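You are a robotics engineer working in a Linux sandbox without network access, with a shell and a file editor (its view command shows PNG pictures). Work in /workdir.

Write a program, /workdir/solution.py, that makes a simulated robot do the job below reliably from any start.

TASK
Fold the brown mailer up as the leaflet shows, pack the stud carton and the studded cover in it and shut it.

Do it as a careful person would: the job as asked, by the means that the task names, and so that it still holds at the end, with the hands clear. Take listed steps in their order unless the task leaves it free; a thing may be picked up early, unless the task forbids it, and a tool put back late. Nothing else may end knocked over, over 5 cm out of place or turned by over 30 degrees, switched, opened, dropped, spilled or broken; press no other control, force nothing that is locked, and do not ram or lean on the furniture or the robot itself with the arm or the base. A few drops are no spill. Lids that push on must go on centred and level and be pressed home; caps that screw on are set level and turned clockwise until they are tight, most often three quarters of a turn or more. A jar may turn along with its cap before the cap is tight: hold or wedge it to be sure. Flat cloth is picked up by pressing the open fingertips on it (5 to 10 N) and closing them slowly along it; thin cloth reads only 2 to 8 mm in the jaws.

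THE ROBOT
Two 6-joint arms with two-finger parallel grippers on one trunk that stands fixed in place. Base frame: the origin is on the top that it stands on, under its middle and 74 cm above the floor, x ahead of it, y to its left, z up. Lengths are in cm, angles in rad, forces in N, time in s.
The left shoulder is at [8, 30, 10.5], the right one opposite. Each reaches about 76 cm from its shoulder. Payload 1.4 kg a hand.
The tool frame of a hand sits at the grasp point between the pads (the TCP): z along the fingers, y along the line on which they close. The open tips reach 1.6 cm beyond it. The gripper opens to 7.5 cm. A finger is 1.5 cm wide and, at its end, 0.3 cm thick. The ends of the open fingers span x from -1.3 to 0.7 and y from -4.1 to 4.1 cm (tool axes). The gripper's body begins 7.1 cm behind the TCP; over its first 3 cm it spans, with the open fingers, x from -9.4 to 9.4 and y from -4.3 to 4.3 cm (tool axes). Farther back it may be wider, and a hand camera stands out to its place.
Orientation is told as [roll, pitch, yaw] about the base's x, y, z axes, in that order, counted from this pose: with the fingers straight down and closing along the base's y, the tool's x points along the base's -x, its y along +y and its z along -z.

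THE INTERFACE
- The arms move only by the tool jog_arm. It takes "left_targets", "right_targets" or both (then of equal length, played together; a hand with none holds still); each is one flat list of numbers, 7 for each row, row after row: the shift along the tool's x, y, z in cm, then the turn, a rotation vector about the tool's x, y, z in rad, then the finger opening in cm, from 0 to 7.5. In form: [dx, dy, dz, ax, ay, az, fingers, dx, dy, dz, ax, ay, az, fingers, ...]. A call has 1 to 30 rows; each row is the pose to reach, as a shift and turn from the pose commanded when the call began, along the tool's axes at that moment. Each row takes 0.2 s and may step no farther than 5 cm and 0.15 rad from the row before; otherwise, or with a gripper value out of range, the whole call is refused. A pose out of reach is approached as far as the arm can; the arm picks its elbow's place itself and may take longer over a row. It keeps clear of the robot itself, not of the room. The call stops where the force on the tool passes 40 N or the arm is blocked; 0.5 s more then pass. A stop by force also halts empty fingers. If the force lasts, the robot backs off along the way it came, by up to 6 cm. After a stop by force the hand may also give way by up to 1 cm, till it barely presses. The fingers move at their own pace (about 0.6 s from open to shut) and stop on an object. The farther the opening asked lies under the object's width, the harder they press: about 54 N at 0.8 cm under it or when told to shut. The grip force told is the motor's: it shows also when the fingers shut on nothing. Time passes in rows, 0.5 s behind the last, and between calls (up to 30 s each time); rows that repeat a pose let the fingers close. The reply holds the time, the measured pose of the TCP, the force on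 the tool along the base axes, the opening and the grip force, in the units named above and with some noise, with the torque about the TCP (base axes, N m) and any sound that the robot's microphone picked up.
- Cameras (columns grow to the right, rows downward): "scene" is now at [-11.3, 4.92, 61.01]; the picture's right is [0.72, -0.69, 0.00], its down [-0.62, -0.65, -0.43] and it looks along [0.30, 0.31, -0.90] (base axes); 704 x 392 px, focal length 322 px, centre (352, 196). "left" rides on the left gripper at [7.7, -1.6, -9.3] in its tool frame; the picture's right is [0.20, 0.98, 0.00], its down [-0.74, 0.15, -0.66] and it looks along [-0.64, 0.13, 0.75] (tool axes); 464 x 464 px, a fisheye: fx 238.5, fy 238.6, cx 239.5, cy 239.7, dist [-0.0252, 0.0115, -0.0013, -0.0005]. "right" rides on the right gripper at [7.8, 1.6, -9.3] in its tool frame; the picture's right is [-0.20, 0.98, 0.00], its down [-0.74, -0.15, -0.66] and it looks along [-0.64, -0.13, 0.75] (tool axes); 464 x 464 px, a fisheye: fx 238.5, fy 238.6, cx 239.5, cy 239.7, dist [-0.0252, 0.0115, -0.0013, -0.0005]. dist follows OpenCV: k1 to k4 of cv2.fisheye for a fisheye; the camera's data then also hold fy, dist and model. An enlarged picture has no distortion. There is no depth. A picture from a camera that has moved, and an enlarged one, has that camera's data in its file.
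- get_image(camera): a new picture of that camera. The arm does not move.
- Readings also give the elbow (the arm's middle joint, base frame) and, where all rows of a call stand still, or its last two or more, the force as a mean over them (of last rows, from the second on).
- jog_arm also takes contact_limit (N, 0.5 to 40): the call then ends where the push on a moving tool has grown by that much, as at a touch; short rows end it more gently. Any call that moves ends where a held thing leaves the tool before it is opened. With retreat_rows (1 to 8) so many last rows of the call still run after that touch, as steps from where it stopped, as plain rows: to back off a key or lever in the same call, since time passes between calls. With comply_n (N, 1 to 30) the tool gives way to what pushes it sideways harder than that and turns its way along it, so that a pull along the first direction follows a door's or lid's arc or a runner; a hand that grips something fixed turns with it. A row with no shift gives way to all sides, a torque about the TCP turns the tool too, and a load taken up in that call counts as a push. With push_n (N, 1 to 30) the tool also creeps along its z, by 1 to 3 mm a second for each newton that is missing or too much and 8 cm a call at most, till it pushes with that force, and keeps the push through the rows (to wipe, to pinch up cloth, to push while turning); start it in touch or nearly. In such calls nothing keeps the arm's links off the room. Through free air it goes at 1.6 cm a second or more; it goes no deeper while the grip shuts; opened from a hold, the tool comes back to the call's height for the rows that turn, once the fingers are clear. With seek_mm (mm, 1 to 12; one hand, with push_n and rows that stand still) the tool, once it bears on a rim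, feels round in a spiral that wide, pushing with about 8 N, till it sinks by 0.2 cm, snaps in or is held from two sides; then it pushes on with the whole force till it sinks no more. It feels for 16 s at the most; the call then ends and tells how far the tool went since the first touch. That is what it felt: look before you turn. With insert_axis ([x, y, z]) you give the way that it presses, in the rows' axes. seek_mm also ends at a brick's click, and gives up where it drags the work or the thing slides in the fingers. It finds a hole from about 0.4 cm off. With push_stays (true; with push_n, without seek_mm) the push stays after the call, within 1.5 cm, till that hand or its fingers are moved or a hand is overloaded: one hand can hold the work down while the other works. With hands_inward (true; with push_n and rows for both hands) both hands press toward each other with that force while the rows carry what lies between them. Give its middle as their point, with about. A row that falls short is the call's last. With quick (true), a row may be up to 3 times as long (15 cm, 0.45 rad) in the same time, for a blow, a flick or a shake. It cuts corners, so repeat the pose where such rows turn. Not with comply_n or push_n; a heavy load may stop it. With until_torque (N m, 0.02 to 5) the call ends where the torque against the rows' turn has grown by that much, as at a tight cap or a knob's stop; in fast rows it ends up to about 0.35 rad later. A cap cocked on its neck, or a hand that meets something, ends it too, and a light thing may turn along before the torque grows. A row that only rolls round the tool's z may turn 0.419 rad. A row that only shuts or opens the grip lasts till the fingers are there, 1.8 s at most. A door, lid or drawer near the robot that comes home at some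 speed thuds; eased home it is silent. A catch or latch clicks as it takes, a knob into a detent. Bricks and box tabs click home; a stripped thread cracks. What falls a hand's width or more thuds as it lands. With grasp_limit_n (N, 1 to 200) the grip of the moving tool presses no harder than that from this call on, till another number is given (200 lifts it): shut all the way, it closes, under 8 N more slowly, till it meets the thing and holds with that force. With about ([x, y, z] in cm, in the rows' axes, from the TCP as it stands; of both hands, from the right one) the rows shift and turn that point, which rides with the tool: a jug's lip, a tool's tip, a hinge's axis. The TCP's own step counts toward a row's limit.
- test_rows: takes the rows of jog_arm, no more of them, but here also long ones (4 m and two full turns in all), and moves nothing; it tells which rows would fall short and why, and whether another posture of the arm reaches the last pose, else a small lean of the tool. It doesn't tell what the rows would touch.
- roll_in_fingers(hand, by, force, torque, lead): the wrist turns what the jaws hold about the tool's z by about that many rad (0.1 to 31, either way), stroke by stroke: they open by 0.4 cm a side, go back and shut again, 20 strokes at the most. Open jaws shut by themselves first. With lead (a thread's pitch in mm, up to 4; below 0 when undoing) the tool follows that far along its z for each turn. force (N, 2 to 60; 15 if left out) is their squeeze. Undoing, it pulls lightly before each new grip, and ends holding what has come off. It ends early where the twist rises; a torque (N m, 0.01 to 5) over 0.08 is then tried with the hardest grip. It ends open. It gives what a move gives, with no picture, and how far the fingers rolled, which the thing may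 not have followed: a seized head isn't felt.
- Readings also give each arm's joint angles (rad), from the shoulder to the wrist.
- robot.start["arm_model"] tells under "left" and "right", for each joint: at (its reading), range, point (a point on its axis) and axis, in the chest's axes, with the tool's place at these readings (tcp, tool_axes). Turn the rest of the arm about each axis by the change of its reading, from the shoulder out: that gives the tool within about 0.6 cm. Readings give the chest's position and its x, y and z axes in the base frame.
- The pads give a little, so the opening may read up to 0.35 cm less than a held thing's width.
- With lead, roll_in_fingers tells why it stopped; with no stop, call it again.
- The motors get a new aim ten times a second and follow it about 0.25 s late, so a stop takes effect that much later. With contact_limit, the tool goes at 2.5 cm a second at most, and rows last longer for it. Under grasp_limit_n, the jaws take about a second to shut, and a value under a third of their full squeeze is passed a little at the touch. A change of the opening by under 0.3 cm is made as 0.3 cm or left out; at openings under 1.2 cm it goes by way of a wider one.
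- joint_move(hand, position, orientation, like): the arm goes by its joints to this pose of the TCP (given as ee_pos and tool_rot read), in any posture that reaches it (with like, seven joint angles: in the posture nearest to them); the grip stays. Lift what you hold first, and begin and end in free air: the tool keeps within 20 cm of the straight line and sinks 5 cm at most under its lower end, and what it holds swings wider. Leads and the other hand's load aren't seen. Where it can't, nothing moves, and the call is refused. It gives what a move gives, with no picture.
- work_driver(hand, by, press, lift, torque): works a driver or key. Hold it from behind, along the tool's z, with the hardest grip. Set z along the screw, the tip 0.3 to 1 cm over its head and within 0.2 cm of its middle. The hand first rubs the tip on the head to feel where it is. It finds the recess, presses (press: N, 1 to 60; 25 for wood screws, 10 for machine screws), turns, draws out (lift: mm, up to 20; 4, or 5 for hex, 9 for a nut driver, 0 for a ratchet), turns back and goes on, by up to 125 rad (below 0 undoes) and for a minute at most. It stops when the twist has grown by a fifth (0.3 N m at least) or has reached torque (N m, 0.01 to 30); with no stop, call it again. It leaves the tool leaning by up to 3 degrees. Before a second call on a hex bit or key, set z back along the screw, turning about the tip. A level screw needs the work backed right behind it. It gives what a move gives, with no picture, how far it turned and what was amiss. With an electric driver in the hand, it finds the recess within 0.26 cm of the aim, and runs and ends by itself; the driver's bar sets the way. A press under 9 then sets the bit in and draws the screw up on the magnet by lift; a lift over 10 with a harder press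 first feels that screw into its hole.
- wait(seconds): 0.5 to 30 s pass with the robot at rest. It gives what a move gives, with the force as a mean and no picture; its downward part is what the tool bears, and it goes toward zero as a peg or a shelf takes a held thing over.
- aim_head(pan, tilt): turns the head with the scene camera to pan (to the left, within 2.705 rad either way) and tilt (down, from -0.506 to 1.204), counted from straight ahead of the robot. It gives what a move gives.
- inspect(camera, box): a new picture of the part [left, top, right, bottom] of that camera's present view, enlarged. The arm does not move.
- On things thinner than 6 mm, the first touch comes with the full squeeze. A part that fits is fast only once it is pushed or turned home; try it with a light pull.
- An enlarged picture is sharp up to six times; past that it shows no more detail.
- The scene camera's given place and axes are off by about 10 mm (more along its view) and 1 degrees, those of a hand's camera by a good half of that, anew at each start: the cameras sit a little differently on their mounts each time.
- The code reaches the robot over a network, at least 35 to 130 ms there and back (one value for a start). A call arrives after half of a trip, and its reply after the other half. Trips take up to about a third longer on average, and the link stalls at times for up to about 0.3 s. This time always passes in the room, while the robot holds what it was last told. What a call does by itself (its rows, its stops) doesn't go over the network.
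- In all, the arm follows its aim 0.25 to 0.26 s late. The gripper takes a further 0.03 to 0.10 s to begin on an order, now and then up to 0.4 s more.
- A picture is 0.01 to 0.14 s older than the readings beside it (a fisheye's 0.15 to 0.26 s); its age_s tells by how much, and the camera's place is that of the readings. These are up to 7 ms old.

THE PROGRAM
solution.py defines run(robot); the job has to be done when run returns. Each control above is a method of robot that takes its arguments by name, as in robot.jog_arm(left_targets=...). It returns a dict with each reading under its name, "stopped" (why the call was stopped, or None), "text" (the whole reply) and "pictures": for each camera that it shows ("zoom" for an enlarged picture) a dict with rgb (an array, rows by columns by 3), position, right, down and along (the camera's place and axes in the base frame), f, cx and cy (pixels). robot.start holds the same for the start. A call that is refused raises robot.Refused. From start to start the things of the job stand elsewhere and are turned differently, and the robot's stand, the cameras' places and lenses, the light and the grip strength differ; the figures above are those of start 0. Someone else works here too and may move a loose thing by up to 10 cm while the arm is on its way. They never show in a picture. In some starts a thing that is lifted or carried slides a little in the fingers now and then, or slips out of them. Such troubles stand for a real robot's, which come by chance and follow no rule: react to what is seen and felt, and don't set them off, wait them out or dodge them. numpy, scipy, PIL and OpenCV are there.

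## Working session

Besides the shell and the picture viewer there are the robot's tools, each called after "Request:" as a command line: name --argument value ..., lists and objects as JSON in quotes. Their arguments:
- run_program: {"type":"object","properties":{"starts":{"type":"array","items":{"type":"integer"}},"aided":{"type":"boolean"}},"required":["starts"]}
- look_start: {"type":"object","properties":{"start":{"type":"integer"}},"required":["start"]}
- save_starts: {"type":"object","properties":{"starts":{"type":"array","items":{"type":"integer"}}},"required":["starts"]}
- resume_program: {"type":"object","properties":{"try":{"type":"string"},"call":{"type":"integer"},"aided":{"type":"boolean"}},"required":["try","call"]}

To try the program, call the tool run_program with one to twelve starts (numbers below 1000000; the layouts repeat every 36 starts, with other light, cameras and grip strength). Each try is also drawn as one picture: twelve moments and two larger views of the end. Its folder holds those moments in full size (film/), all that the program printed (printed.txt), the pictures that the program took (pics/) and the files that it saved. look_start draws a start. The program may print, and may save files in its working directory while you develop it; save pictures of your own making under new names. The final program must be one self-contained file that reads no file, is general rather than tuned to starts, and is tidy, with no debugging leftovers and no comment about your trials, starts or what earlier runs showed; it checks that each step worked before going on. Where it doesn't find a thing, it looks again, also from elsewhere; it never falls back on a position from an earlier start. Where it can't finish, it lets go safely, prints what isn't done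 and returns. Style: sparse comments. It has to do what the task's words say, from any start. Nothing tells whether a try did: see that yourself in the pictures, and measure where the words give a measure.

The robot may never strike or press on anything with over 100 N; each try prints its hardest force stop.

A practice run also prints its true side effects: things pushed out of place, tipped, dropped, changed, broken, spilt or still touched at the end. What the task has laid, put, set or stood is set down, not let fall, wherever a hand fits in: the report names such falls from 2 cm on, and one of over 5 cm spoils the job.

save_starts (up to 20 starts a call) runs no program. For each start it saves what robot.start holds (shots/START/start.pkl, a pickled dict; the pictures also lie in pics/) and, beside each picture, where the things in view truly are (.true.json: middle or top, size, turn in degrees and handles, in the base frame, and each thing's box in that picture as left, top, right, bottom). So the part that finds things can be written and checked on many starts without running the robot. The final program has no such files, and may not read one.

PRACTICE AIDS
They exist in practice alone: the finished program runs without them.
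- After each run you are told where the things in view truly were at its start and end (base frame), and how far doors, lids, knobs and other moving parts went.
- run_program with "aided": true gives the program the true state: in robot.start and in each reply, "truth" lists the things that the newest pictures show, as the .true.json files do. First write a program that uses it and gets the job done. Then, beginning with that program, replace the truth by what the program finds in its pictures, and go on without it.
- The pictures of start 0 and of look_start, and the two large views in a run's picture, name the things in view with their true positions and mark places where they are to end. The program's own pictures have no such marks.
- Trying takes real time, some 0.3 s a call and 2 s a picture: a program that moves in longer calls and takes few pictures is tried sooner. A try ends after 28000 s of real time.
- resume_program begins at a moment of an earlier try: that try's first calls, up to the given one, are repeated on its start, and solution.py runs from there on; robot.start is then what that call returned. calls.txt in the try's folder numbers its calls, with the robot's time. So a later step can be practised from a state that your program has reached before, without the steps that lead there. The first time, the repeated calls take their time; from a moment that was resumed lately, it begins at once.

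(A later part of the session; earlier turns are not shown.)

Request:
run_program --starts '[1,4,6,9,12,14,19,24,25,33]' --aided true

```text
start 1: the program ran to its end; ended at 633 s after 327 calls; force stops 0; side effects: none; picture: runs/064_start1/film.png
truly, at the start (base frame, cm): brown mailer middle [22.3, -21.3, 0.2], turned 79.0 degrees; stud carton middle [30.4, 9.0, 1.0], turned -151.0 degrees; brown mailer inside top [21.9, -21.3, 0.3], turned 79.0 degrees; studded cover middle [22.8, 29.6, 0.9], turned 40.0 degrees; brown mailer front wall middle [31.3, -23.1, 0.2], turned to 0.0 degrees (shut 90.0, open 0.0); brown mailer left front ear middle [28.6, -36.1, 0.2], turned to -0.0 degrees (shut 90.0, open 0.0); brown mailer right front ear middle [33.7, -10.1, 0.2], turned to -0.0 degrees (shut 90.0, open 0.0); brown mailer left outer wall middle [19.6, -35.0, 0.2], turned to 0.0 degrees (shut 90.0, open 0.0); brown mailer left wall top middle [19.0, -38.3, 0.2], turned to 0.0 degrees (shut 90.0, open 0.0); brown mailer left inner wall middle [18.3, -41.6, 0.2], turned to 0.0 degrees (shut 90.0, open 0.0); brown mailer right outer wall middle [24.9, -7.7, 0.2], turned to 0.0 degrees (shut 90.0, open 0.0); brown mailer back wall middle [13.2, -19.6, 0.2], turned to -0.0 degrees (shut 90.0, open 0.0); brown mailer right wall top middle [25.6, -4.4, 0.2], turned to 0.0 degrees (shut 90.0, open 0.0); brown mailer right inner wall middle [26.2, -1.1, 0.2], turned to 0.0 degrees (shut 90.0, open 0.0); brown mailer right back ear middle [15.9, -6.6, 0.2], turned to 0.0 degrees (shut 90.0, open 0.0); brown mailer lid middle [4.4, -17.8, 0.2], turned to -0.0 degrees (shut 90.0, open 0.0)
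truly, at the end (base frame, cm): brown mailer middle [31.7, -2.2, 1.0], turned -83.0 degrees; stud carton middle [29.9, 36.6, 1.0], turned -45.0 degrees; brown mailer inside top [32.2, -2.2, 1.1], turned -83.0 degrees; studded cover middle [22.8, 29.6, 0.9], turned 40.0 degrees; brown mailer right inner wall middle [34.2, -22.7, 0.7], turned to -0.0 degrees (shut 90.0, open 0.0); brown mailer left inner wall middle [29.2, 18.3, 1.4], turned to 0.2 degrees (shut 90.0, open 0.0); brown mailer right wall top middle [33.8, -19.4, 0.7], turned to 0.4 degrees (shut 90.0, open 0.0); brown mailer right front ear middle [24.6, -16.4, 2.6], turned to 0.0 degrees (shut 90.0, open 0.0); brown mailer right outer wall middle [33.4, -16.0, 0.8], turned to 0.2 degrees (shut 90.0, open 0.0); brown mailer left wall top middle [29.6, 15.0, 1.3], turned to 0.3 degrees (shut 90.0, open 0.0); brown mailer left outer wall middle [30.1, 11.6, 1.2], turned to -0.1 degrees (shut 90.0, open 0.0); brown mailer left front ear middle [21.4, 9.8, 3.1], turned to 0.0 degrees (shut 90.0, open 0.0); brown mailer right back ear middle [42.3, -14.2, -0.5], turned to 0.1 degrees (shut 90.0, open 0.0); brown mailer left back ear middle [39.1, 12.0, 0.0], turned to 0.2 degrees (shut 90.0, open 0.0); brown mailer left lid wing middle [48.3, 11.9, -1.4], turned to 0.1 degrees (shut 90.0, open 0.0); brown mailer front wall middle [22.9, -3.3, 2.9], turned to 12.3 degrees (shut 90.0, open 0.0)
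truly, parts that move: brown mailer front wall turns from 90 (shut) to 0 (open) degrees: 0 at the start, -0.1 to 28.8 on the way, 12.3 at the end; brown mailer left front ear turns from 90 (shut) to 0 (open) degrees: -0 at the start, -2 to 0.1 on the way, 0 at the end; brown mailer right front ear turns from 90 (shut) to 0 (open) degrees: -0 at the start, -0 to 0.4 on the way, 0 at the end; brown mailer left outer wall turns from 90 (shut) to 0 (open) degrees: 0 at the start, -3.3 to 0.1 on the way, -0.1 at the end; brown mailer left wall top turns from 90 (shut) to 0 (open) degrees: 0 at the start, 0 to 0.5 on the way, 0.3 at the end; brown mailer left inner wall turns from 90 (shut) to 0 (open) degrees: 0 at the start, 0 to 0.3 on the way, 0.2 at the end; brown mailer right outer wall turns from 90 (shut) to 0 (open) degrees: 0 at the start, 0 to 1.2 on the way, 0.2 at the end; brown mailer back wall turns from 90 (shut) to 0 (open) degrees: -0 at the start, -0.9 to 4.4 on the way, -0.5 at the end

start 4: the program ran to its end; ended at 362 s after 212 calls; force stops 0; side effects: spares box on the floor; picture: runs/064_start4/film.png
truly, at the start (base frame, cm): brown mailer middle [22.8, 8.7, 0.2], turned 63.0 degrees; stud carton middle [27.4, 37.9, 1.0], turned -33.0 degrees; brown mailer inside top [22.4, 8.9, 0.3], turned 63.0 degrees; studded cover middle [10.5, 47.9, 0.9], turned 165.0 degrees; brown mailer right inner wall middle [32.2, 27.0, 0.2], turned to 0.0 degrees (shut 90.0, open 0.0); brown mailer right wall top middle [30.7, 24.1, 0.2], turned to 0.0 degrees (shut 90.0, open 0.0); brown mailer right outer wall middle [29.1, 21.1, 0.2], turned to 0.0 degrees (shut 90.0, open 0.0); brown mailer right front ear middle [36.9, 16.3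, 0.2], turned to -0.0 degrees (shut 90.0, open 0.0); brown mailer right back ear middle [20.7, 24.6, 0.2], turned to 0.0 degrees (shut 90.0, open 0.0); brown mailer front wall middle [31.0, 4.5, 0.2], turned to 0.0 degrees (shut 90.0, open 0.0); brown mailer left front ear middle [24.8, -7.2, 0.2], turned to -0.0 degrees (shut 90.0, open 0.0); brown mailer right lid wing middle [11.9, 27.7, 0.2], turned to 0.0 degrees (shut 90.0, open 0.0); brown mailer back wall middle [14.6, 12.9, 0.2], turned to -0.0 degrees (shut 90.0, open 0.0); brown mailer left inner wall middle [13.4, -9.7, 0.2], turned to 0.0 degrees (shut 90.0, open 0.0); brown mailer left wall top middle [14.9, -6.7, 0.2], turned to 0.0 degrees (shut 90.0, open 0.0); brown mailer left outer wall middle [16.5, -3.7, 0.2], turned to 0.0 degrees (shut 90.0, open 0.0)
truly, at the end (base frame, cm): brown mailer middle [77.4, -12.9, -73.8], turned -159.0 degrees
truly, parts that move: brown mailer right inner wall turns from 90 (shut) to 0 (open) degrees: 0 at the start, 0 to 0 on the way, -0 at the end; brown mailer right wall top turns from 90 (shut) to 0 (open) degrees: 0 at the start, 0 to 0.6 on the way, 0.3 at the end; brown mailer right outer wall turns from 90 (shut) to 0 (open) degrees: 0 at the start, 0 to 0.7 on the way, -0 at the end; brown mailer right front ear turns from 90 (shut) to 0 (open) degrees: -0 at the start, -0 to 0.6 on the way, 0.6 at the end; brown mailer right back ear turns from 90 (shut) to 0 (open) degrees: 0 at the start, -0.1 to 0.1 on the way, 0 at the end; brown mailer front wall turns from 90 (shut) to 0 (open) degrees: 0 at the start, -0.5 to 5.3 on the way, 0.9 at the end; brown mailer left front ear turns from 90 (shut) to 0 (open) degrees: -0 at the start, -0.4 to 0.1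 on the way, 0.1 at the end; brown mailer right lid wing turns from 90 (shut) to 0 (open) degrees: 0 at the start, 0 to 0.4 on the way, 0.4 at the end

start 6: the program ran to its end; ended at 88 s after 61 calls; force stops 0; side effects: none; picture: runs/064_start6/film.png
truly, at the start (base frame, cm): brown mailer middle [28.5, -24.1, 0.2], turned 91.0 degrees; stud carton middle [6.6, 10.4, 1.0], turned -171.0 degrees; brown mailer inside top [28.1, -24.1, 0.3], turned 91.0 degrees; studded cover middle [18.7, 18.7, 0.9], turned 89.0 degrees; brown mailer front wall middle [37.7, -24.0, 0.2], turned to 0.0 degrees (shut 90.0, open 0.0); brown mailer left front ear middle [37.7, -37.2, 0.2], turned to -0.0 degrees (shut 90.0, open 0.0); brown mailer left outer wall middle [28.7, -38.0, 0.2], turned to 0.0 degrees (shut 90.0, open 0.0); brown mailer left wall top middle [28.7, -41.4, 0.2], turned to 0.0 degrees (shut 90.0, open 0.0); brown mailer right front ear middle [37.4, -10.8, 0.2], turned to -0.0 degrees (shut 90.0, open 0.0); brown mailer left inner wall middle [28.8, -44.7, 0.2], turned to 0.0 degrees (shut 90.0, open 0.0); brown mailer back wall middle [19.3, -24.2, 0.2], turned to -0.0 degrees (shut 90.0, open 0.0); brown mailer left back ear middle [19.6, -37.5, 0.2], turned to 0.0 degrees (shut 90.0, open 0.0); brown mailer right outer wall middle [28.3, -10.2, 0.2], turned to 0.0 degrees (shut 90.0, open 0.0); brown mailer right wall top middle [28.3, -6.8, 0.2], turned to 0.0 degrees (shut 90.0, open 0.0); brown mailer right back ear middle [19.2, -11.0, 0.2], turned to 0.0 degrees (shut 90.0, open 0.0); brown mailer right inner wall middle [28.2, -3.5, 0.2], turned to 0.0 degrees (shut 90.0, open 0.0)
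truly, at the end (base frame, cm): brown mailer middle [28.5, -24.1, 0.2], turned 91.0 degrees; stud carton middle [6.6, 10.4, 1.0], turned -171.0 degrees; brown mailer inside top [28.1, -24.1, 0.3], turned 91.0 degrees; studded cover middle [18.7, 18.7, 0.9], turned 89.0 degrees; brown mailer left inner wall middle [28.8, -44.7, 0.2], turned to 0.0 degrees (shut 90.0, open 0.0); brown mailer left back ear middle [19.6, -37.5, 0.2], turned to 0.0 degrees (shut 90.0, open 0.0); brown mailer left wall top middle [28.7, -41.4, 0.2], turned to 0.0 degrees (shut 90.0, open 0.0); brown mailer left lid wing middle [10.3, -36.3, 0.2], turned to 0.0 degrees (shut 90.0, open 0.0); brown mailer left outer wall middle [28.7, -38.0, 0.2], turned to 0.0 degrees (shut 90.0, open 0.0); brown mailer left front ear middle [37.7, -37.2, 0.2], turned to -0.0 degrees (shut 90.0, open 0.0); brown mailer lid middle [10.2, -24.4, 0.2], turned to -0.0 degrees (shut 90.0, open 0.0); brown mailer back wall middle [19.3, -24.2, 0.2], turned to -0.0 degrees (shut 90.0, open 0.0); brown mailer tuck flap middle [1.6, -24.5, 0.2], turned to -0.0 degrees (shut 90.0, open 0.0); brown mailer front wall middle [37.7, -24.0, 0.2], turned to 0.0 degrees (shut 90.0, open 0.0)
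truly, parts that move: brown mailer front wall turns from 90 (shut) to 0 (open) degrees: 0 at the start, 0 to 0 on the way, 0 at the end; brown mailer left front ear turns from 90 (shut) to 0 (open) degrees: -0 at the start, -0 to -0 on the way, -0 at the end; brown mailer left outer wall turns from 90 (shut) to 0 (open) degrees: 0 at the start, 0 to 0 on the way, 0 at the end; brown mailer left wall top turns from 90 (shut) to 0 (open) degrees: 0 at the start, 0 to 0 on the way, 0 at the end; brown mailer right front ear turns from 90 (shut) to 0 (open) degrees: -0 at the start, -0 to -0 on the way, -0 at the end; brown mailer left inner wall turns from 90 (shut) to 0 (open) degrees: 0 at the start, 0 to 0 on the way, 0 at the end; brown mailer back wall turns from 90 (shut) to 0 (open) degrees: -0 at the start, -0 to -0 on the way, -0 at the end; brown mailer left back ear turns from 90 (shut) to 0 (open) degrees: 0 at the start, 0 to 0 on the way, 0 at the end

start 9: the program ran to its end; ended at 101 s after 72 calls; force stops 0; side effects: none; picture: runs/064_start9/film.png
truly, at the start (base frame, cm): brown mailer middle [18.9, -11.0, 0.2], turned -158.0 degrees; stud carton middle [27.0, 32.0, 1.0], turned -154.0 degrees; brown mailer inside top [19.0, -11.4, 0.3], turned -158.0 degrees; studded cover middle [15.5, 12.9, 0.9], turned 127.0 degrees; brown mailer left lid wing middle [36.8, -23.6, 0.2], turned to 0.0 degrees (shut 90.0, open 0.0); brown mailer tuck flap middle [28.9, -36.0, 0.2], turned to -0.0 degrees (shut 90.0, open 0.0); brown mailer lid middle [25.6, -28.0, 0.2], turned to -0.0 degrees (shut 90.0, open 0.0); brown mailer left back ear middle [34.6, -14.5, 0.2], turned to 0.0 degrees (shut 90.0, open 0.0); brown mailer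 back wall middle [22.3, -19.6, 0.2], turned to -0.0 degrees (shut 90.0, open 0.0); brown mailer left outer wall middle [31.8, -5.9, 0.2], turned to 0.0 degrees (shut 90.0, open 0.0); brown mailer right lid wing middle [14.6, -32.5, 0.2], turned to 0.0 degrees (shut 90.0, open 0.0); brown mailer left wall top middle [35.0, -4.6, 0.2], turned to 0.0 degrees (shut 90.0, open 0.0); brown mailer left inner wall middle [38.1, -3.4, 0.2], turned to 0.0 degrees (shut 90.0, open 0.0); brown mailer left front ear middle [27.8, 2.3, 0.2], turned to -0.0 degrees (shut 90.0, open 0.0); brown mailer right back ear middle [10.0, -24.3, 0.2], turned to 0.0 degrees (shut 90.0, open 0.0); brown mailer right outer wall middle [6.0, -16.1, 0.2], turned to 0.0 degrees (shut 90.0, open 0.0)
truly, at the end (base frame, cm): brown mailer middle [18.9, -11.0, 0.2], turned -158.0 degrees; stud carton middle [27.0, 32.0, 1.0], turned -154.0 degrees; brown mailer inside top [19.0, -11.4, 0.3], turned -158.0 degrees; studded cover middle [15.5, 12.9, 0.9], turned 127.0 degrees; brown mailer right lid wing middle [14.6, -32.5, 0.2], turned to 0.0 degrees (shut 90.0, open 0.0); brown mailer tuck flap middle [28.9, -36.0, 0.2], turned to -0.0 degrees (shut 90.0, open 0.0); brown mailer lid middle [25.6, -28.0, 0.2], turned to -0.0 degrees (shut 90.0, open 0.0); brown mailer right back ear middle [10.0, -24.3, 0.2], turned to 0.0 degrees (shut 90.0, open 0.0); brown mailer back wall middle [22.3, -19.6, 0.2], turned to -0.0 degrees (shut 90.0, open 0.0)
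truly, parts that move: brown mailer left lid wing turns from 90 (shut) to 0 (open) degrees: 0 at the start, 0 to 0 on the way, 0 at the end; brown mailer tuck flap turns from 90 (shut) to 0 (open) degrees: -0 at the start, -0 to -0 on the way, -0 at the end; brown mailer lid turns from 90 (shut) to 0 (open) degrees: -0 at the start, -0 to -0 on the way, -0 at the end; brown mailer left back ear turns from 90 (shut) to 0 (open) degrees: 0 at the start, 0 to 0 on the way, 0 at the end; brown mailer back wall turns from 90 (shut) to 0 (open) degrees: -0 at the start, -0 to -0 on the way, -0 at the end; brown mailer left outer wall turns from 90 (shut) to 0 (open) degrees: 0 at the start, 0 to 0 on the way, 0 at the end; brown mailer right lid wing turns from 90 (shut) to 0 (open) degrees: 0 at the start, 0 to 0 on the way, 0 at the end; brown mailer left wall top turns from 90 (shut) to 0 (open) degrees: 0 at the start, 0 to 0 on the way, 0 at the end

start 12: the program ran to its end; ended at 189 s after 120 calls; force stops 1, the hardest at 40 N; side effects: spares box back is still touched; picture: runs/064_start12/film.png
truly, at the start (base frame, cm): brown mailer middle [28.0, 10.0, 0.2], turned 94.0 degrees; stud carton middle [18.5, 71.1, 1.0], turned 103.0 degrees; brown mailer inside top [27.6, 10.0, 0.3], turned 94.0 degrees; studded cover middle [22.4, 43.1, 0.9], turned -146.0 degrees; brown mailer left inner wall middle [29.6, -10.5, 0.2], turned to 0.0 degrees (shut 90.0, open 0.0); brown mailer left wall top middle [29.3, -7.2, 0.2], turned to 0.0 degrees (shut 90.0, open 0.0); brown mailer left front ear middle [38.1, -2.5, 0.2], turned to -0.0 degrees (shut 90.0, open 0.0); brown mailer left outer wall middle [29.1, -3.8, 0.2], turned to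 0.0 degrees (shut 90.0, open 0.0); brown mailer left back ear middle [20.0, -3.9, 0.2], turned to 0.0 degrees (shut 90.0, open 0.0); brown mailer right inner wall middle [26.4, 30.6, 0.2], turned to 0.0 degrees (shut 90.0, open 0.0); leaflet middle [-16.3, 29.6, 13.3], turned 93.0 degrees; brown mailer right wall top middle [26.7, 27.3, 0.2], turned to 0.0 degrees (shut 90.0, open 0.0); brown mailer right back ear middle [18.0, 22.5, 0.2], turned to 0.0 degrees (shut 90.0, open 0.0); brown mailer right lid wing middle [8.8, 20.6, 0.2], turned to 0.0 degrees (shut 90.0, open 0.0); brown mailer right outer wall middle [27.0, 23.9, 0.2], turned to 0.0 degrees (shut 90.0, open 0.0); brown mailer left lid wing middle [10.6, -3.3, 0.2], turned to 0.0 degrees (shut 90.0, open 0.0)
truly, at the end (base frame, cm): brown mailer middle [25.9, -3.6, 0.2], turned -148.0 degrees; stud carton middle [18.5, 71.1, 1.0], turned 103.0 degrees; brown mailer inside top [26.1, -3.9, 0.3], turned -148.0 degrees; studded cover middle [22.4, 43.1, 0.9], turned -146.0 degrees; brown mailer right back ear middle [19.4, -18.2, 0.2], turned to 0.1 degrees (shut 90.0, open 0.0); brown mailer left front ear middle [32.4, 11.1, 0.2], turned to 0.1 degrees (shut 90.0, open 0.0); brown mailer right lid wing middle [25.4, -25.5, 0.2], turned to 0.1 degrees (shut 90.0, open 0.0); brown mailer front wall middle [21.1, 4.2, 0.2], turned to -0.3 degrees (shut 90.0, open 0.0); brown mailer back wall middle [30.7, -11.4, 0.2], turned to 0.1 degrees (shut 90.0, open 0.0); brown mailer right outer wall middle [14.1, -10.9, 0.2], turned to -0.0 degrees (shut 90.0, open 0.0); brown mailer lid middle [35.5, -19.1, 0.2], turned to 0.0 degrees (shut 90.0, open 0.0); brown mailer right wall top middle [11.2, -12.7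, 0.2], turned to 0.3 degrees (shut 90.0, open 0.0); brown mailer left outer wall middle [37.7, 3.7, 0.2], turned to -0.0 degrees (shut 90.0, open 0.0); brown mailer right inner wall middle [8.3, -14.4, 0.2], turned to 0.1 degrees (shut 90.0, open 0.0); brown mailer left wall top middle [40.6, 5.5, 0.2], turned to -0.2 degrees (shut 90.0, open 0.0); brown mailer left inner wall middle [43.4, 7.3, 0.2], turned to 0.2 degrees (shut 90.0, open 0.0)
truly, parts that move: brown mailer left inner wall turns from 90 (shut) to 0 (open) degrees: 0 at the start, 0 to 0.3 on the way, 0.2 at the end; brown mailer left wall top turns from 90 (shut) to 0 (open) degrees: 0 at the start, -0.2 to 0.2 on the way, -0.2 at the end; brown mailer left front ear turns from 90 (shut) to 0 (open) degrees: -0 at the start, -0 to 0.1 on the way, 0.1 at the end; brown mailer left outer wall turns from 90 (shut) to 0 (open) degrees: 0 at the start, 0 to 0.1 on the way, -0 at the end; brown mailer left back ear turns from 90 (shut) to 0 (open) degrees: 0 at the start, 0 to 0.1 on the way, 0.1 at the end; brown mailer right inner wall turns from 90 (shut) to 0 (open) degrees: 0 at the start, 0 to 0.1 on the way, 0.1 at the end; brown mailer right wall top turns from 90 (shut) to 0 (open) degrees: 0 at the start, 0 to 0.3 on the way, 0.3 at the end; brown mailer right back ear turns from 90 (shut) to 0 (open) degrees: 0 at the start, 0 to 0.2 on the way, 0.1 at the end

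start 14: the program ran to its end; ended at 896 s after 427 calls; force stops 0; side effects: none; picture: runs/064_start14/film.png
truly, at the start (base frame, cm): brown mailer middle [33.7, -28.2, 0.2], turned 125.0 degrees; stud carton middle [18.8, 11.1, 1.0], turned -136.0 degrees; brown mailer inside top [33.4, -28.4, 0.3], turned 125.0 degrees; studded cover middle [27.8, -2.2, 0.9], turned -30.0 degrees; brown mailer front wall middle [41.2, -22.9, 0.2], turned to 0.0 degrees (shut 90.0, open 0.0); brown mailer left front ear middle [48.7, -33.8, 0.2], turned to -0.0 degrees (shut 90.0, open 0.0); brown mailer left outer wall middle [41.7, -39.6, 0.2], turned to 0.0 degrees (shut 90.0, open 0.0); brown mailer left wall top middle [43.6, -42.3, 0.2], turned to 0.0 degrees (shut 90.0, open 0.0); brown mailer back wall middle [26.2, -33.5, 0.2], turned to -0.0 degrees (shut 90.0, open 0.0); brown mailer left back ear middle [33.9, -44.2, 0.2], turned to 0.0 degrees (shut 90.0, open 0.0); brown mailer left inner wall middle [45.5, -45.1, 0.2], turned to 0.0 degrees (shut 90.0, open 0.0); brown mailer right front ear middle [33.6, -12.1, 0.2], turned to -0.0 degrees (shut 90.0, open 0.0); brown mailer right outer wall middle [25.8, -16.8, 0.2], turned to 0.0 degrees (shut 90.0, open 0.0); brown mailer right back ear middle [18.7, -22.5, 0.2], turned to 0.0 degrees (shut 90.0, open 0.0); brown mailer right wall top middle [23.8, -14.0, 0.2], turned to 0.0 degrees (shut 90.0, open 0.0); brown mailer lid middle [18.8, -38.6, 0.2], turned to -0.0 degrees (shut 90.0, open 0.0)
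truly, at the end (base frame, cm): brown mailer middle [26.1, 14.0, 0.2], turned -81.0 degrees; stud carton middle [29.6, 31.9, 1.0], turned 121.0 degrees; brown mailer inside top [26.5, 14.1, 0.3], turned -81.0 degrees; studded cover middle [21.5, 31.4, 0.9], turned -89.0 degrees; brown mailer left lid wing middle [30.5, 26.9, 12.4], turned to 1.0 degrees (shut 90.0, open 0.0); brown mailer left wall top middle [24.4, 24.4, 6.3], turned to 78.4 degrees (shut 90.0, open 0.0); brown mailer left back ear middle [27.8, 25.0, 3.2], turned to 89.5 degrees (shut 90.0, open 0.0); brown mailer left outer wall middle [24.3, 24.7, 3.2], turned to 89.6 degrees (shut 90.0, open 0.0); brown mailer left inner wall middle [24.4, 24.0, 3.4], turned to 100.8 degrees (shut 90.0, open 0.0); brown mailer left front ear middle [20.9, 23.8, 3.2], turned to 89.5 degrees (shut 90.0, open 0.0); brown mailer lid middle [32.5, 15.1, 12.2], turned to 0.4 degrees (shut 90.0, open 0.0); brown mailer tuck flap middle [32.8, 15.1, 20.9], turned to -0.1 degrees (shut 90.0, open 0.0); brown mailer back wall middle [32.2, 15.0, 3.2], turned to 87.9 degrees (shut 90.0, open 0.0); brown mailer front wall middle [19.9, 13.0, 3.2], turned to 87.3 degrees (shut 90.0, open 0.0); felt dauber middle [26.0, 82.0, 3.2], turned 90.0 degrees; felt dauber middle [18.0, 82.0, 3.2], turned 90.0 degrees
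truly, parts that move: brown mailer front wall turns from 90 (shut) to 0 (open) degrees: 0 at the start, 0 to 109.1 on the way, 87.3 at the end; brown mailer left front ear turns from 90 (shut) to 0 (open) degrees: -0 at the start, -1.1 to 127.1 on the way, 89.5 at the end; brown mailer left outer wall turns from 90 (shut) to 0 (open) degrees: 0 at the start, 0 to 90.4 on the way, 89.6 at the end; brown mailer left wall top turns from 90 (shut) to 0 (open) degrees: 0 at the start, 0 to 90.2 on the way, 78.4 at the end; brown mailer back wall turns from 90 (shut) to 0 (open) degrees: -0 at the start, -1.4 to 138.7 on the way, 87.9 at the end; brown mailer left back ear turns from 90 (shut) to 0 (open) degrees: 0 at the start, -20.8 to 129.5 on the way, 89.5 at the end; brown mailer left inner wall turns from 90 (shut) to 0 (open) degrees: 0 at the start, 0 to 110.7 on the way, 100.8 at the end; brown mailer right front ear turns from 90 (shut) to 0 (open) degrees: -0 at the start, -1.5 to 129.2 on the way, 74.2 at the end

start 19: the program ran to its end; ended at 424 s after 245 calls; force stops 0; side effects: spares box on the floor; picture: runs/064_start19/film.png
truly, at the start (base frame, cm): brown mailer middle [21.5, 20.4, 0.2], turned 104.0 degrees; stud carton middle [24.8, 50.9, 1.0], turned 153.0 degrees; brown mailer inside top [21.1, 20.3, 0.3], turned 104.0 degrees; studded cover middle [6.6, 61.9, 0.9], turned 128.0 degrees; brown mailer front wall middle [30.4, 22.6, 0.2], turned to 0.0 degrees (shut 90.0, open 0.0); brown mailer right front ear middle [27.1, 35.4, 0.2], turned to -0.0 degrees (shut 90.0, open 0.0); brown mailer left front ear middle [33.5, 9.7, 0.2], turned to -0.0 degrees (shut 90.0, open 0.0); brown mailer right outer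 wall middle [18.2, 33.9, 0.2], turned to 0.0 degrees (shut 90.0, open 0.0); brown mailer right wall top middle [17.4, 37.2, 0.2], turned to 0.0 degrees (shut 90.0, open 0.0); brown mailer right inner wall middle [16.6, 40.4, 0.2], turned to 0.0 degrees (shut 90.0, open 0.0); brown mailer left outer wall middle [24.8, 6.9, 0.2], turned to 0.0 degrees (shut 90.0, open 0.0); brown mailer back wall middle [12.5, 18.2, 0.2], turned to -0.0 degrees (shut 90.0, open 0.0); brown mailer left wall top middle [25.6, 3.6, 0.2], turned to 0.0 degrees (shut 90.0, open 0.0); brown mailer left inner wall middle [26.4, 0.4, 0.2], turned to 0.0 degrees (shut 90.0, open 0.0); brown mailer left back ear middle [15.8, 5.4, 0.2], turned to 0.0 degrees (shut 90.0, open 0.0); brown mailer lid middle [3.8, 16.0, 0.2], turned to -0.0 degrees (shut 90.0, open 0.0)
truly, at the end (base frame, cm): brown mailer middle [80.8, 6.0, -73.8], turned -109.0 degrees
truly, parts that move: brown mailer front wall turns from 90 (shut) to 0 (open) degrees: 0 at the start, -0.5 to 5.5 on the way, 0.7 at the end; brown mailer right front ear turns from 90 (shut) to 0 (open) degrees: -0 at the start, -0 to 0.9 on the way, 0.7 at the end; brown mailer left front ear turns from 90 (shut) to 0 (open) degrees: -0 at the start, -0 to 0.1 on the way, 0.1 at the end; brown mailer right outer wall turns from 90 (shut) to 0 (open) degrees: 0 at the start, -0.1 to 1 on the way, -0 at the end; brown mailer right wall top turns from 90 (shut) to 0 (open) degrees: 0 at the start, 0 to 0.4 on the way, 0.4 at the end; brown mailer right inner wall turns from 90 (shut) to 0 (open) degrees: 0 at the start, 0 to 0 on the way, -0 at the end; brown mailer left outer wall turns from 90 (shut) to 0 (open) degrees: 0 at the start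, -8 to 1.1 on the way, 0.2 at the end; brown mailer back wall turns from 90 (shut) to 0 (open) degrees: -0 at the start, -1 to 5.1 on the way, -1 at the end

start 24: the program ran to its end; ended at 65 s after 47 calls; force stops 0; side effects: none; picture: runs/064_start24/film.png
truly, at the start (base frame, cm): brown mailer middle [23.2, -36.6, 0.2], turned 115.0 degrees; stud carton middle [23.4, 6.0, 1.0], turned -138.0 degrees; brown mailer inside top [22.8, -36.8, 0.3], turned 115.0 degrees; studded cover middle [-0.2, -17.8, 0.9], turned 25.0 degrees; brown mailer front wall middle [31.5, -32.8, 0.2], turned to 0.0 degrees (shut 90.0, open 0.0); brown mailer left front ear middle [37.0, -44.8, 0.2], turned to -0.0 degrees (shut 90.0, open 0.0); brown mailer right front ear middle [25.8, -20.8, 0.2], turned to -0.0 degrees (shut 90.0, open 0.0); brown mailer left outer wall middle [29.1, -49.2, 0.2], turned to 0.0 degrees (shut 90.0, open 0.0); brown mailer right outer wall middle [17.3, -24.0, 0.2], turned to 0.0 degrees (shut 90.0, open 0.0); brown mailer left wall top middle [30.5, -52.3, 0.2], turned to 0.0 degrees (shut 90.0, open 0.0); brown mailer right wall top middle [15.9, -21.0, 0.2], turned to 0.0 degrees (shut 90.0, open 0.0); brown mailer left inner wall middle [31.9, -55.3, 0.2], turned to 0.0 degrees (shut 90.0, open 0.0); brown mailer back wall middle [14.8, -40.5, 0.2], turned to -0.0 degrees (shut 90.0, open 0.0); brown mailer right inner wall middle [14.5, -18.0, 0.2], turned to 0.0 degrees (shut 90.0, open 0.0); brown mailer left back ear middle [20.6, -52.5, 0.2], turned to 0.0 degrees (shut 90.0, open 0.0); brown mailer right back ear middle [9.4, -28.5, 0.2], turned to 0.0 degrees (shut 90.0, open 0.0)
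truly, at the end (base frame, cm): brown mailer middle [23.2, -36.6, 0.2], turned 115.0 degrees; stud carton middle [23.4, 6.0, 1.0], turned -138.0 degrees; brown mailer inside top [22.8, -36.8, 0.3], turned 115.0 degrees; studded cover middle [-0.2, -17.8, 0.9], turned 25.0 degrees; brown mailer left outer wall middle [29.1, -49.2, 0.2], turned to 0.0 degrees (shut 90.0, open 0.0); brown mailer left back ear middle [20.6, -52.5, 0.2], turned to 0.0 degrees (shut 90.0, open 0.0); brown mailer left wall top middle [30.5, -52.3, 0.2], turned to 0.0 degrees (shut 90.0, open 0.0); brown mailer left inner wall middle [31.9, -55.3, 0.2], turned to 0.0 degrees (shut 90.0, open 0.0); brown mailer back wall middle [14.8, -40.5, 0.2], turned to -0.0 degrees (shut 90.0, open 0.0); brown mailer left front ear middle [37.0, -44.8, 0.2], turned to -0.0 degrees (shut 90.0, open 0.0); brown mailer front wall middle [31.5, -32.8, 0.2], turned to 0.0 degrees (shut 90.0, open 0.0); brown mailer left lid wing middle [11.6, -55.2, 0.2], turned to 0.0 degrees (shut 90.0, open 0.0); brown mailer lid middle [6.7, -44.4, 0.2], turned to -0.0 degrees (shut 90.0, open 0.0); brown mailer right outer wall middle [17.3, -24.0, 0.2], turned to 0.0 degrees (shut 90.0, open 0.0); brown mailer right back ear middle [9.4, -28.5, 0.2], turned to 0.0 degrees (shut 90.0, open 0.0); brown mailer right front ear middle [25.8, -20.8, 0.2], turned to -0.0 degrees (shut 90.0, open 0.0)
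truly, parts that move: brown mailer front wall turns from 90 (shut) to 0 (open) degrees: 0 at the start, 0 to 0 on the way, 0 at the end; brown mailer left front ear turns from 90 (shut) to 0 (open) degrees: -0 at the start, -0 to -0 on the way, -0 at the end; brown mailer right front ear turns from 90 (shut) to 0 (open) degrees: -0 at the start, -0 to -0 on the way, -0 at the end; brown mailer left outer wall turns from 90 (shut) to 0 (open) degrees: 0 at the start, 0 to 0 on the way, 0 at the end; brown mailer right outer wall turns from 90 (shut) to 0 (open) degrees: 0 at the start, 0 to 0 on the way, 0 at the end; brown mailer left wall top turns from 90 (shut) to 0 (open) degrees: 0 at the start, 0 to 0 on the way, 0 at the end; brown mailer right wall top turns from 90 (shut) to 0 (open) degrees: 0 at the start, 0 to 0 on the way, 0 at the end; brown mailer left inner wall turns from 90 (shut) to 0 (open) degrees: 0 at the start, 0 to 0 on the way, 0 at the end

start 25: the program ran to its end; ended at 402 s after 222 calls; force stops 0; side effects: spares box on the floor; picture: runs/064_start25/film.png
truly, at the start (base frame, cm): brown mailer middle [21.1, 2.3, 0.2], turned 63.0 degrees; stud carton middle [23.9, 33.3, 1.0], turned -125.0 degrees; brown mailer inside top [20.7, 2.5, 0.3], turned 63.0 degrees; studded cover middle [-1.2, 46.1, 0.9], turned 129.0 degrees; brown mailer right inner wall middle [30.5, 20.6, 0.2], turned to 0.0 degrees (shut 90.0, open 0.0); brown mailer right wall top middle [29.0, 17.7, 0.2], turned to 0.0 degrees (shut 90.0, open 0.0); brown mailer right outer wall middle [27.4, 14.6, 0.2], turned to 0.0 degrees (shut 90.0, open 0.0); brown mailer right front ear middle [35.2, 9.9, 0.2], turned to -0.0 degrees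 (shut 90.0, open 0.0); brown mailer left front ear middle [23.1, -13.6, 0.2], turned to -0.0 degrees (shut 90.0, open 0.0); brown mailer right back ear middle [19.0, 18.2, 0.2], turned to 0.0 degrees (shut 90.0, open 0.0); brown mailer front wall middle [29.2, -1.9, 0.2], turned to 0.0 degrees (shut 90.0, open 0.0); brown mailer right lid wing middle [10.2, 21.3, 0.2], turned to 0.0 degrees (shut 90.0, open 0.0); brown mailer left inner wall middle [11.7, -16.1, 0.2], turned to 0.0 degrees (shut 90.0, open 0.0); brown mailer left wall top middle [13.2, -13.1, 0.2], turned to 0.0 degrees (shut 90.0, open 0.0); brown mailer left outer wall middle [14.7, -10.1, 0.2], turned to 0.0 degrees (shut 90.0, open 0.0); brown mailer back wall middle [12.9, 6.5, 0.2], turned to -0.0 degrees (shut 90.0, open 0.0)
truly, at the end (base frame, cm): brown mailer middle [79.6, 14.8, -73.8], turned -87.0 degrees; stud carton middle [23.9, 33.3, 1.0], turned -125.0 degrees
truly, parts that move: brown mailer right inner wall turns from 90 (shut) to 0 (open) degrees: 0 at the start, 0 to 0 on the way, -0 at the end; brown mailer right wall top turns from 90 (shut) to 0 (open) degrees: 0 at the start, 0 to 0.4 on the way, 0.3 at the end; brown mailer right outer wall turns from 90 (shut) to 0 (open) degrees: 0 at the start, 0 to 0.6 on the way, -0 at the end; brown mailer right front ear turns from 90 (shut) to 0 (open) degrees: -0 at the start, -0 to 0.4 on the way, 0.1 at the end; brown mailer left front ear turns from 90 (shut) to 0 (open) degrees: -0 at the start, -0.4 to 0.1 on the way, 0.1 at the end; brown mailer right back ear turns from 90 (shut) to 0 (open) degrees: 0 at the start, 0 to 0.5 on the way, 0.1 at the end; brown mailer front wall turns from 90 (shut) to 0 (open) degrees: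 0 at the start, -0.4 to 5.7 on the way, 0.8 at the end; brown mailer right lid wing turns from 90 (shut) to 0 (open) degrees: 0 at the start, 0 to 0.5 on the way, 0.5 at the end

start 33: the program ran to its end; ended at 1076 s after 511 calls; force stops 1, the hardest at 40 N; side effects: none; picture: runs/064_start33/film.png
truly, at the start (base frame, cm): brown mailer middle [26.5, -24.0, 0.2], turned 65.0 degrees; stud carton middle [11.7, -1.1, 1.2], turned -62.0 degrees; brown mailer inside top [26.2, -23.8, 0.3], turned 65.0 degrees; studded cover middle [19.1, 12.8, 0.9], turned 156.0 degrees; brown mailer front wall middle [34.8, -27.9, 0.2], turned to 0.0 degrees (shut 90.0, open 0.0); brown mailer right front ear middle [40.4, -15.9, 0.2], turned to -0.0 degrees (shut 90.0, open 0.0); brown mailer left front ear middle [29.1, -39.8, 0.2], turned to -0.0 degrees (shut 90.0, open 0.0); brown mailer right outer wall middle [32.5, -11.4, 0.2], turned to 0.0 degrees (shut 90.0, open 0.0); brown mailer left outer wall middle [20.6, -36.5, 0.2], turned to -0.0 degrees (shut 90.0, open 0.0); brown mailer right wall top middle [33.9, -8.3, 0.2], turned to 0.0 degrees (shut 90.0, open 0.0); brown mailer left wall top middle [19.1, -39.6, 0.2], turned to -0.0 degrees (shut 90.0, open 0.0); brown mailer back wall middle [18.2, -20.0, 0.2], turned to -0.0 degrees (shut 90.0, open 0.0); brown mailer right inner wall middle [35.3, -5.3, 0.2], turned to 0.0 degrees (shut 90.0, open 0.0); brown mailer left inner wall middle [17.7, -42.6, 0.2], turned to 0.0 degrees (shut 90.0, open 0.0); brown mailer right back ear middle [24.0, -8.1, 0.2], turned to 0.0 degrees (shut 90.0, open 0.0); brown mailer left back ear middle [12.7, -32.0, 0.2], turned to 0.0 degrees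 (shut 90.0, open 0.0)
truly, at the end (base frame, cm): brown mailer middle [28.7, 3.9, 0.2], turned -115.0 degrees; stud carton middle [21.1, 32.2, 1.0], turned -90.0 degrees; brown mailer inside top [29.1, 3.7, 0.3], turned -115.0 degrees; studded cover middle [30.1, 32.3, 0.9], turned -119.0 degrees; brown mailer left wall top middle [35.4, 18.0, 4.4], turned to 42.0 degrees (shut 90.0, open 0.0); brown mailer left inner wall middle [34.4, 15.9, 6.6], turned to 58.5 degrees (shut 90.0, open 0.0); brown mailer left front ear middle [29.9, 15.6, 3.4], turned to 76.7 degrees (shut 90.0, open 0.0); brown mailer left outer wall middle [34.3, 15.8, 2.1], turned to 39.7 degrees (shut 90.0, open 0.0); brown mailer right inner wall middle [19.9, -14.8, 0.2], turned to 0.7 degrees (shut 90.0, open 0.0); brown mailer right lid wing middle [31.2, -10.5, 12.2], turned to 1.4 degrees (shut 90.0, open 0.0); brown mailer left back ear middle [37.2, 12.2, 3.5], turned to 75.9 degrees (shut 90.0, open 0.0); brown mailer right wall top middle [21.4, -11.8, 0.2], turned to 0.7 degrees (shut 90.0, open 0.0); brown mailer left lid wing middle [41.5, 11.1, 12.1], turned to -1.2 degrees (shut 90.0, open 0.0); brown mailer right back ear middle [27.7, -8.0, 3.5], turned to 74.2 degrees (shut 90.0, open 0.0); brown mailer right outer wall middle [22.8, -8.7, 0.2], turned to -0.0 degrees (shut 90.0, open 0.0); brown mailer front wall middle [22.8, 6.7, 3.2], turned to 82.2 degrees (shut 90.0, open 0.0)
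truly, parts that move: brown mailer front wall turns from 90 (shut) to 0 (open) degrees: 0 at the start, -0.2 to 141.6 on the way, 82.2 at the end; brown mailer right front ear turns from 90 (shut) to 0 (open) degrees: -0 at the start, -11.3 to 0.1 on the way, -0.5 at the end; brown mailer left front ear turns from 90 (shut) to 0 (open) degrees: -0 at the start, -11.3 to 131.8 on the way, 76.7 at the end; brown mailer right outer wall turns from 90 (shut) to 0 (open) degrees: 0 at the start, -0.2 to 2.4 on the way, -0 at the end; brown mailer left outer wall turns from 90 (shut) to 0 (open) degrees: -0 at the start, -0.1 to 90.4 on the way, 39.7 at the end; brown mailer right wall top turns from 90 (shut) to 0 (open) degrees: 0 at the start, 0 to 6.2 on the way, 0.7 at the end; brown mailer left wall top turns from 90 (shut) to 0 (open) degrees: -0 at the start, -0 to 97.3 on the way, 42 at the end; brown mailer back wall turns from 90 (shut) to 0 (open) degrees: -0 at the start, -1.6 to 140.6 on the way, 79.1 at the end
```

```bash
cd /workdir; for s in 4 19 25 1; do echo "== $s"; grep -a "MARK table" runs/064_start$s/log.txt | cut -c1-100; sed -n '/MARK square/,$p' runs/064_start$s/log.txt | grep -a '^ *\[' | grep -av '^\[[0-9]*\]     \[' | head -8 | cut -c1-170; done; for s in 6 9 12 24; do echo "== $s"; grep -a '^ *\[' runs/064_start$s/log.txt | tail -5 | cut -c1-150; tail -1 <(grep -a . runs/064_start$s/log.txt); done
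```

```text
== 4
[57] MARK table [38.38 50.1 ] t=89 box [ 22.8   8.7 153. ]  
[180] MARK square t=292 box [28.7 -1.2  0. ]  
[183] LOOK 0.019 err [ 0.2  -0.03  0.29] moved [-0.   -0.1   0.13]  0.2s
[185] tipped box [29.  -1.2  0. ] tilt 12 
[186] in tip [-9.47  6.77  0.69] F[0.3, 0.7, 2.7] op 7.51 box [29.  -1.2  0. ] tilt 12 
[188] on pad tip [-9.55  6.93  0.5 ] F[1.8, -0.3, 0.5] op 7.51 box [29.8 -1.8  4. ] tilt 5 FW=5 BW=5
[189] gripped tip [-8.22  6.69  2.69] F[1.3, -0.5, 1.2] op 0.0 box [31.6 -2.4 12. ]  
[189] FAILED Traceback (most recent call last):
   [191] TXT ['heard: thud, thud']
== 19
[69] MARK table [37.69 64.2 ] t=104 box [  21.5   20.4 -166. ]  
[189] MARK square t=293 box [28.3 -1.3  1. ]  
[192] LOOK 0.018 err [ 0.15 -0.03  0.46] moved [ 0.02 -0.11  0.19]  0.2s
[194] tipped box [28.5 -1.3  1. ] tilt 12 
[195] in tip [-9.46  6.65  0.81] F[1.2, -0.1, 1.8] op 7.5 box [28.5 -1.3  1. ] tilt 12 
[197] on pad tip [-9.55  6.96  0.55] F[0.4, -0.1, 0.7] op 7.5 box [29.3 -1.8  4. ] tilt 5 FW=5 BW=5
[198] gripped tip [-8.17  6.64  2.76] F[0.9, -0.1, 1.2] op 0.0 box [31.2 -2.4 14. ]  
[198] FAILED Traceback (most recent call last):
[203] LOOK 0.028 err [-0.1   0.01 -0.28] moved [ 3.07 -0.57 11.45] FW=9/1 0.6s
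== 25
[57] MARK table [37.69 48.36] t=87 box [ 21.1   2.3 153. ]  
[178] MARK square t=287 box [28.  -0.9  0. ]  
[181] LOOK 0.021 err [ 0.1  -0.35 -0.81] moved [-0.05 -0.07 -0.04]  0.2s
[183] tipped box [28.3 -0.8  0. ] tilt 13 
[184] in tip [-9.46  6.8   0.61] F[0.5, 0.9, 1.5] op 7.49 box [28.3 -0.8  0. ] tilt 13 
[186] on pad tip [-9.53  6.99  0.46] F[0.7, 0.3, 0.7] op 7.49 box [29.1 -1.4  3. ] tilt 6 FW=5 BW=5
[187] gripped tip [-8.2   6.58  2.61] F[-0.2, -0.5, 1.7] op 0.0 box [31.3 -2.3 15. ]  
[187] FAILED Traceback (most recent call last):
[192] LOOK 0.028 err [-0.07 -0.42  0.01] moved [ 3.29 -1.13 14.79] FW=9/1 0.6s
== 1
[102] MARK table [38.38 42.78] t=164 box [ 22.3 -21.3 169. ]  
[242] MARK square t=403 box [28.7 -1.2  0. ]  
[245] LOOK 0.018 err [ 0.37  0.06 -0.13] moved [-0.02 -0.12  0.11]  0.2s
[247] tipped box [28.9 -1.2  0. ] tilt 12 
[248] in tip [-9.43  6.58  0.83] F[0.2, -0.3, 1.5] op 7.5 box [28.9 -1.2  0. ] tilt 12 
[250] on pad tip [-9.56  7.    0.45] F[0.0, -0.5, 1.6] op 7.5 box [29.7 -1.8  3. ] tilt 6 FW=5 BW=4
[251] gripped tip [-7.77  7.11  2.86] F[2.3, 0.4, 2.2] op 0.76 box [30.6 -2.   5. ] tilt 3 FW=29 BW=2
[253] FAILED ,*a,**k)
[256] LOOK 0.031 err [0.13 0.17 0.46] moved [ 4.63 -0.73  4.46] FW=15/11 0.6s
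== 6
[49] carton 0.4796966016292572 [7.28 5.54 9.  ] err 0.7 -4.9 0
[53] carton 0.4387689232826233 [ -0.32  54.36 180.  ] err -6.9 44.0 -9
[55] carton 0.4791349470615387 [7.52 5.62 9.  ] err 0.9 -4.8 0
[59] carton 0.42576321959495544 [ 8.1  54.36  0.  ] err 1.5 44.0 -9
[61] carton 0.47494810819625854 [7.6  5.62 9.  ] err 1.0 -4.8 0
sol.Failed: the carton was not found
== 9
[56] cover 0.728865921497345 [ 16.06  12.66 127.  ] err 0.6 -0.2 0
[61] cover 0.7173425555229187 [ 15.52  13.1  127.  ] err 0.0 0.2 0
[64] cover 0.7263216376304626 [ 16.06  12.64 128.  ] err 0.6 -0.3 1
[69] cover 0.7226431965827942 [ 15.54  13.1  127.  ] err 0.0 0.2 0
[72] cover 0.7325944304466248 [ 16.06  12.66 127.  ] err 0.6 -0.2 0
sol.Failed: the cover was not found
== 12
[116]     [ 24.68  -2.18 -91.86] [  24.3   -1.5 -101. ] [-0.69  1.12 -0.78] [ 0.66 -1.53 -0.81] 4.7 8.0
[117]     [ 24.89  -2.26 -77.57] [ 24.5  -1.8 -85. ] [-1.06  1.37 -0.78] [ 0.74 -2.07 -0.81] 5.4 6.4
[118]     [ 25.11  -2.35 -63.29] [ 24.8  -2.4 -72. ] [-1.34  1.51 -0.78] [ 0.87 -2.02 -0.81] 5.2 5.0
[119]     [ 25.32  -2.43 -49.  ] [ 25.3  -3.  -63. ] [-1.85  1.6  -0.78] [ 1.36 -1.56 -0.81] 6.2 7.6
   [120] STOP stopped in row 4 (left hand): the force on the tool passed its limit at 40 N (the readings are from after the stop); the commanded pose 
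sol.Failed: a move ended early (stopped in row 4 (left hand): the force on the tool passed its limit at 40 N (the readings are from after the stop); the commanded pose is now the measured one)
== 24
[32] carton 0.9524965286254883 [23.62  6.5  42.  ] err 0.2 0.5 0
[35] cover 0.6265798807144165 [ 30.38  49.94 129.  ] err 30.6 67.7 -76
[38] cover 0.7380025386810303 [  0.3 -18.1  25. ] err 0.5 -0.3 0
[43] cover 0.5277190804481506 [19.66  5.54 86.  ] err 19.9 23.3 61
[46] cover 0.7365466356277466 [  0.3 -18.1  25. ] err 0.5 -0.3 0
sol.Failed: the right arm cannot reach [ 36. -22.  13.]
```

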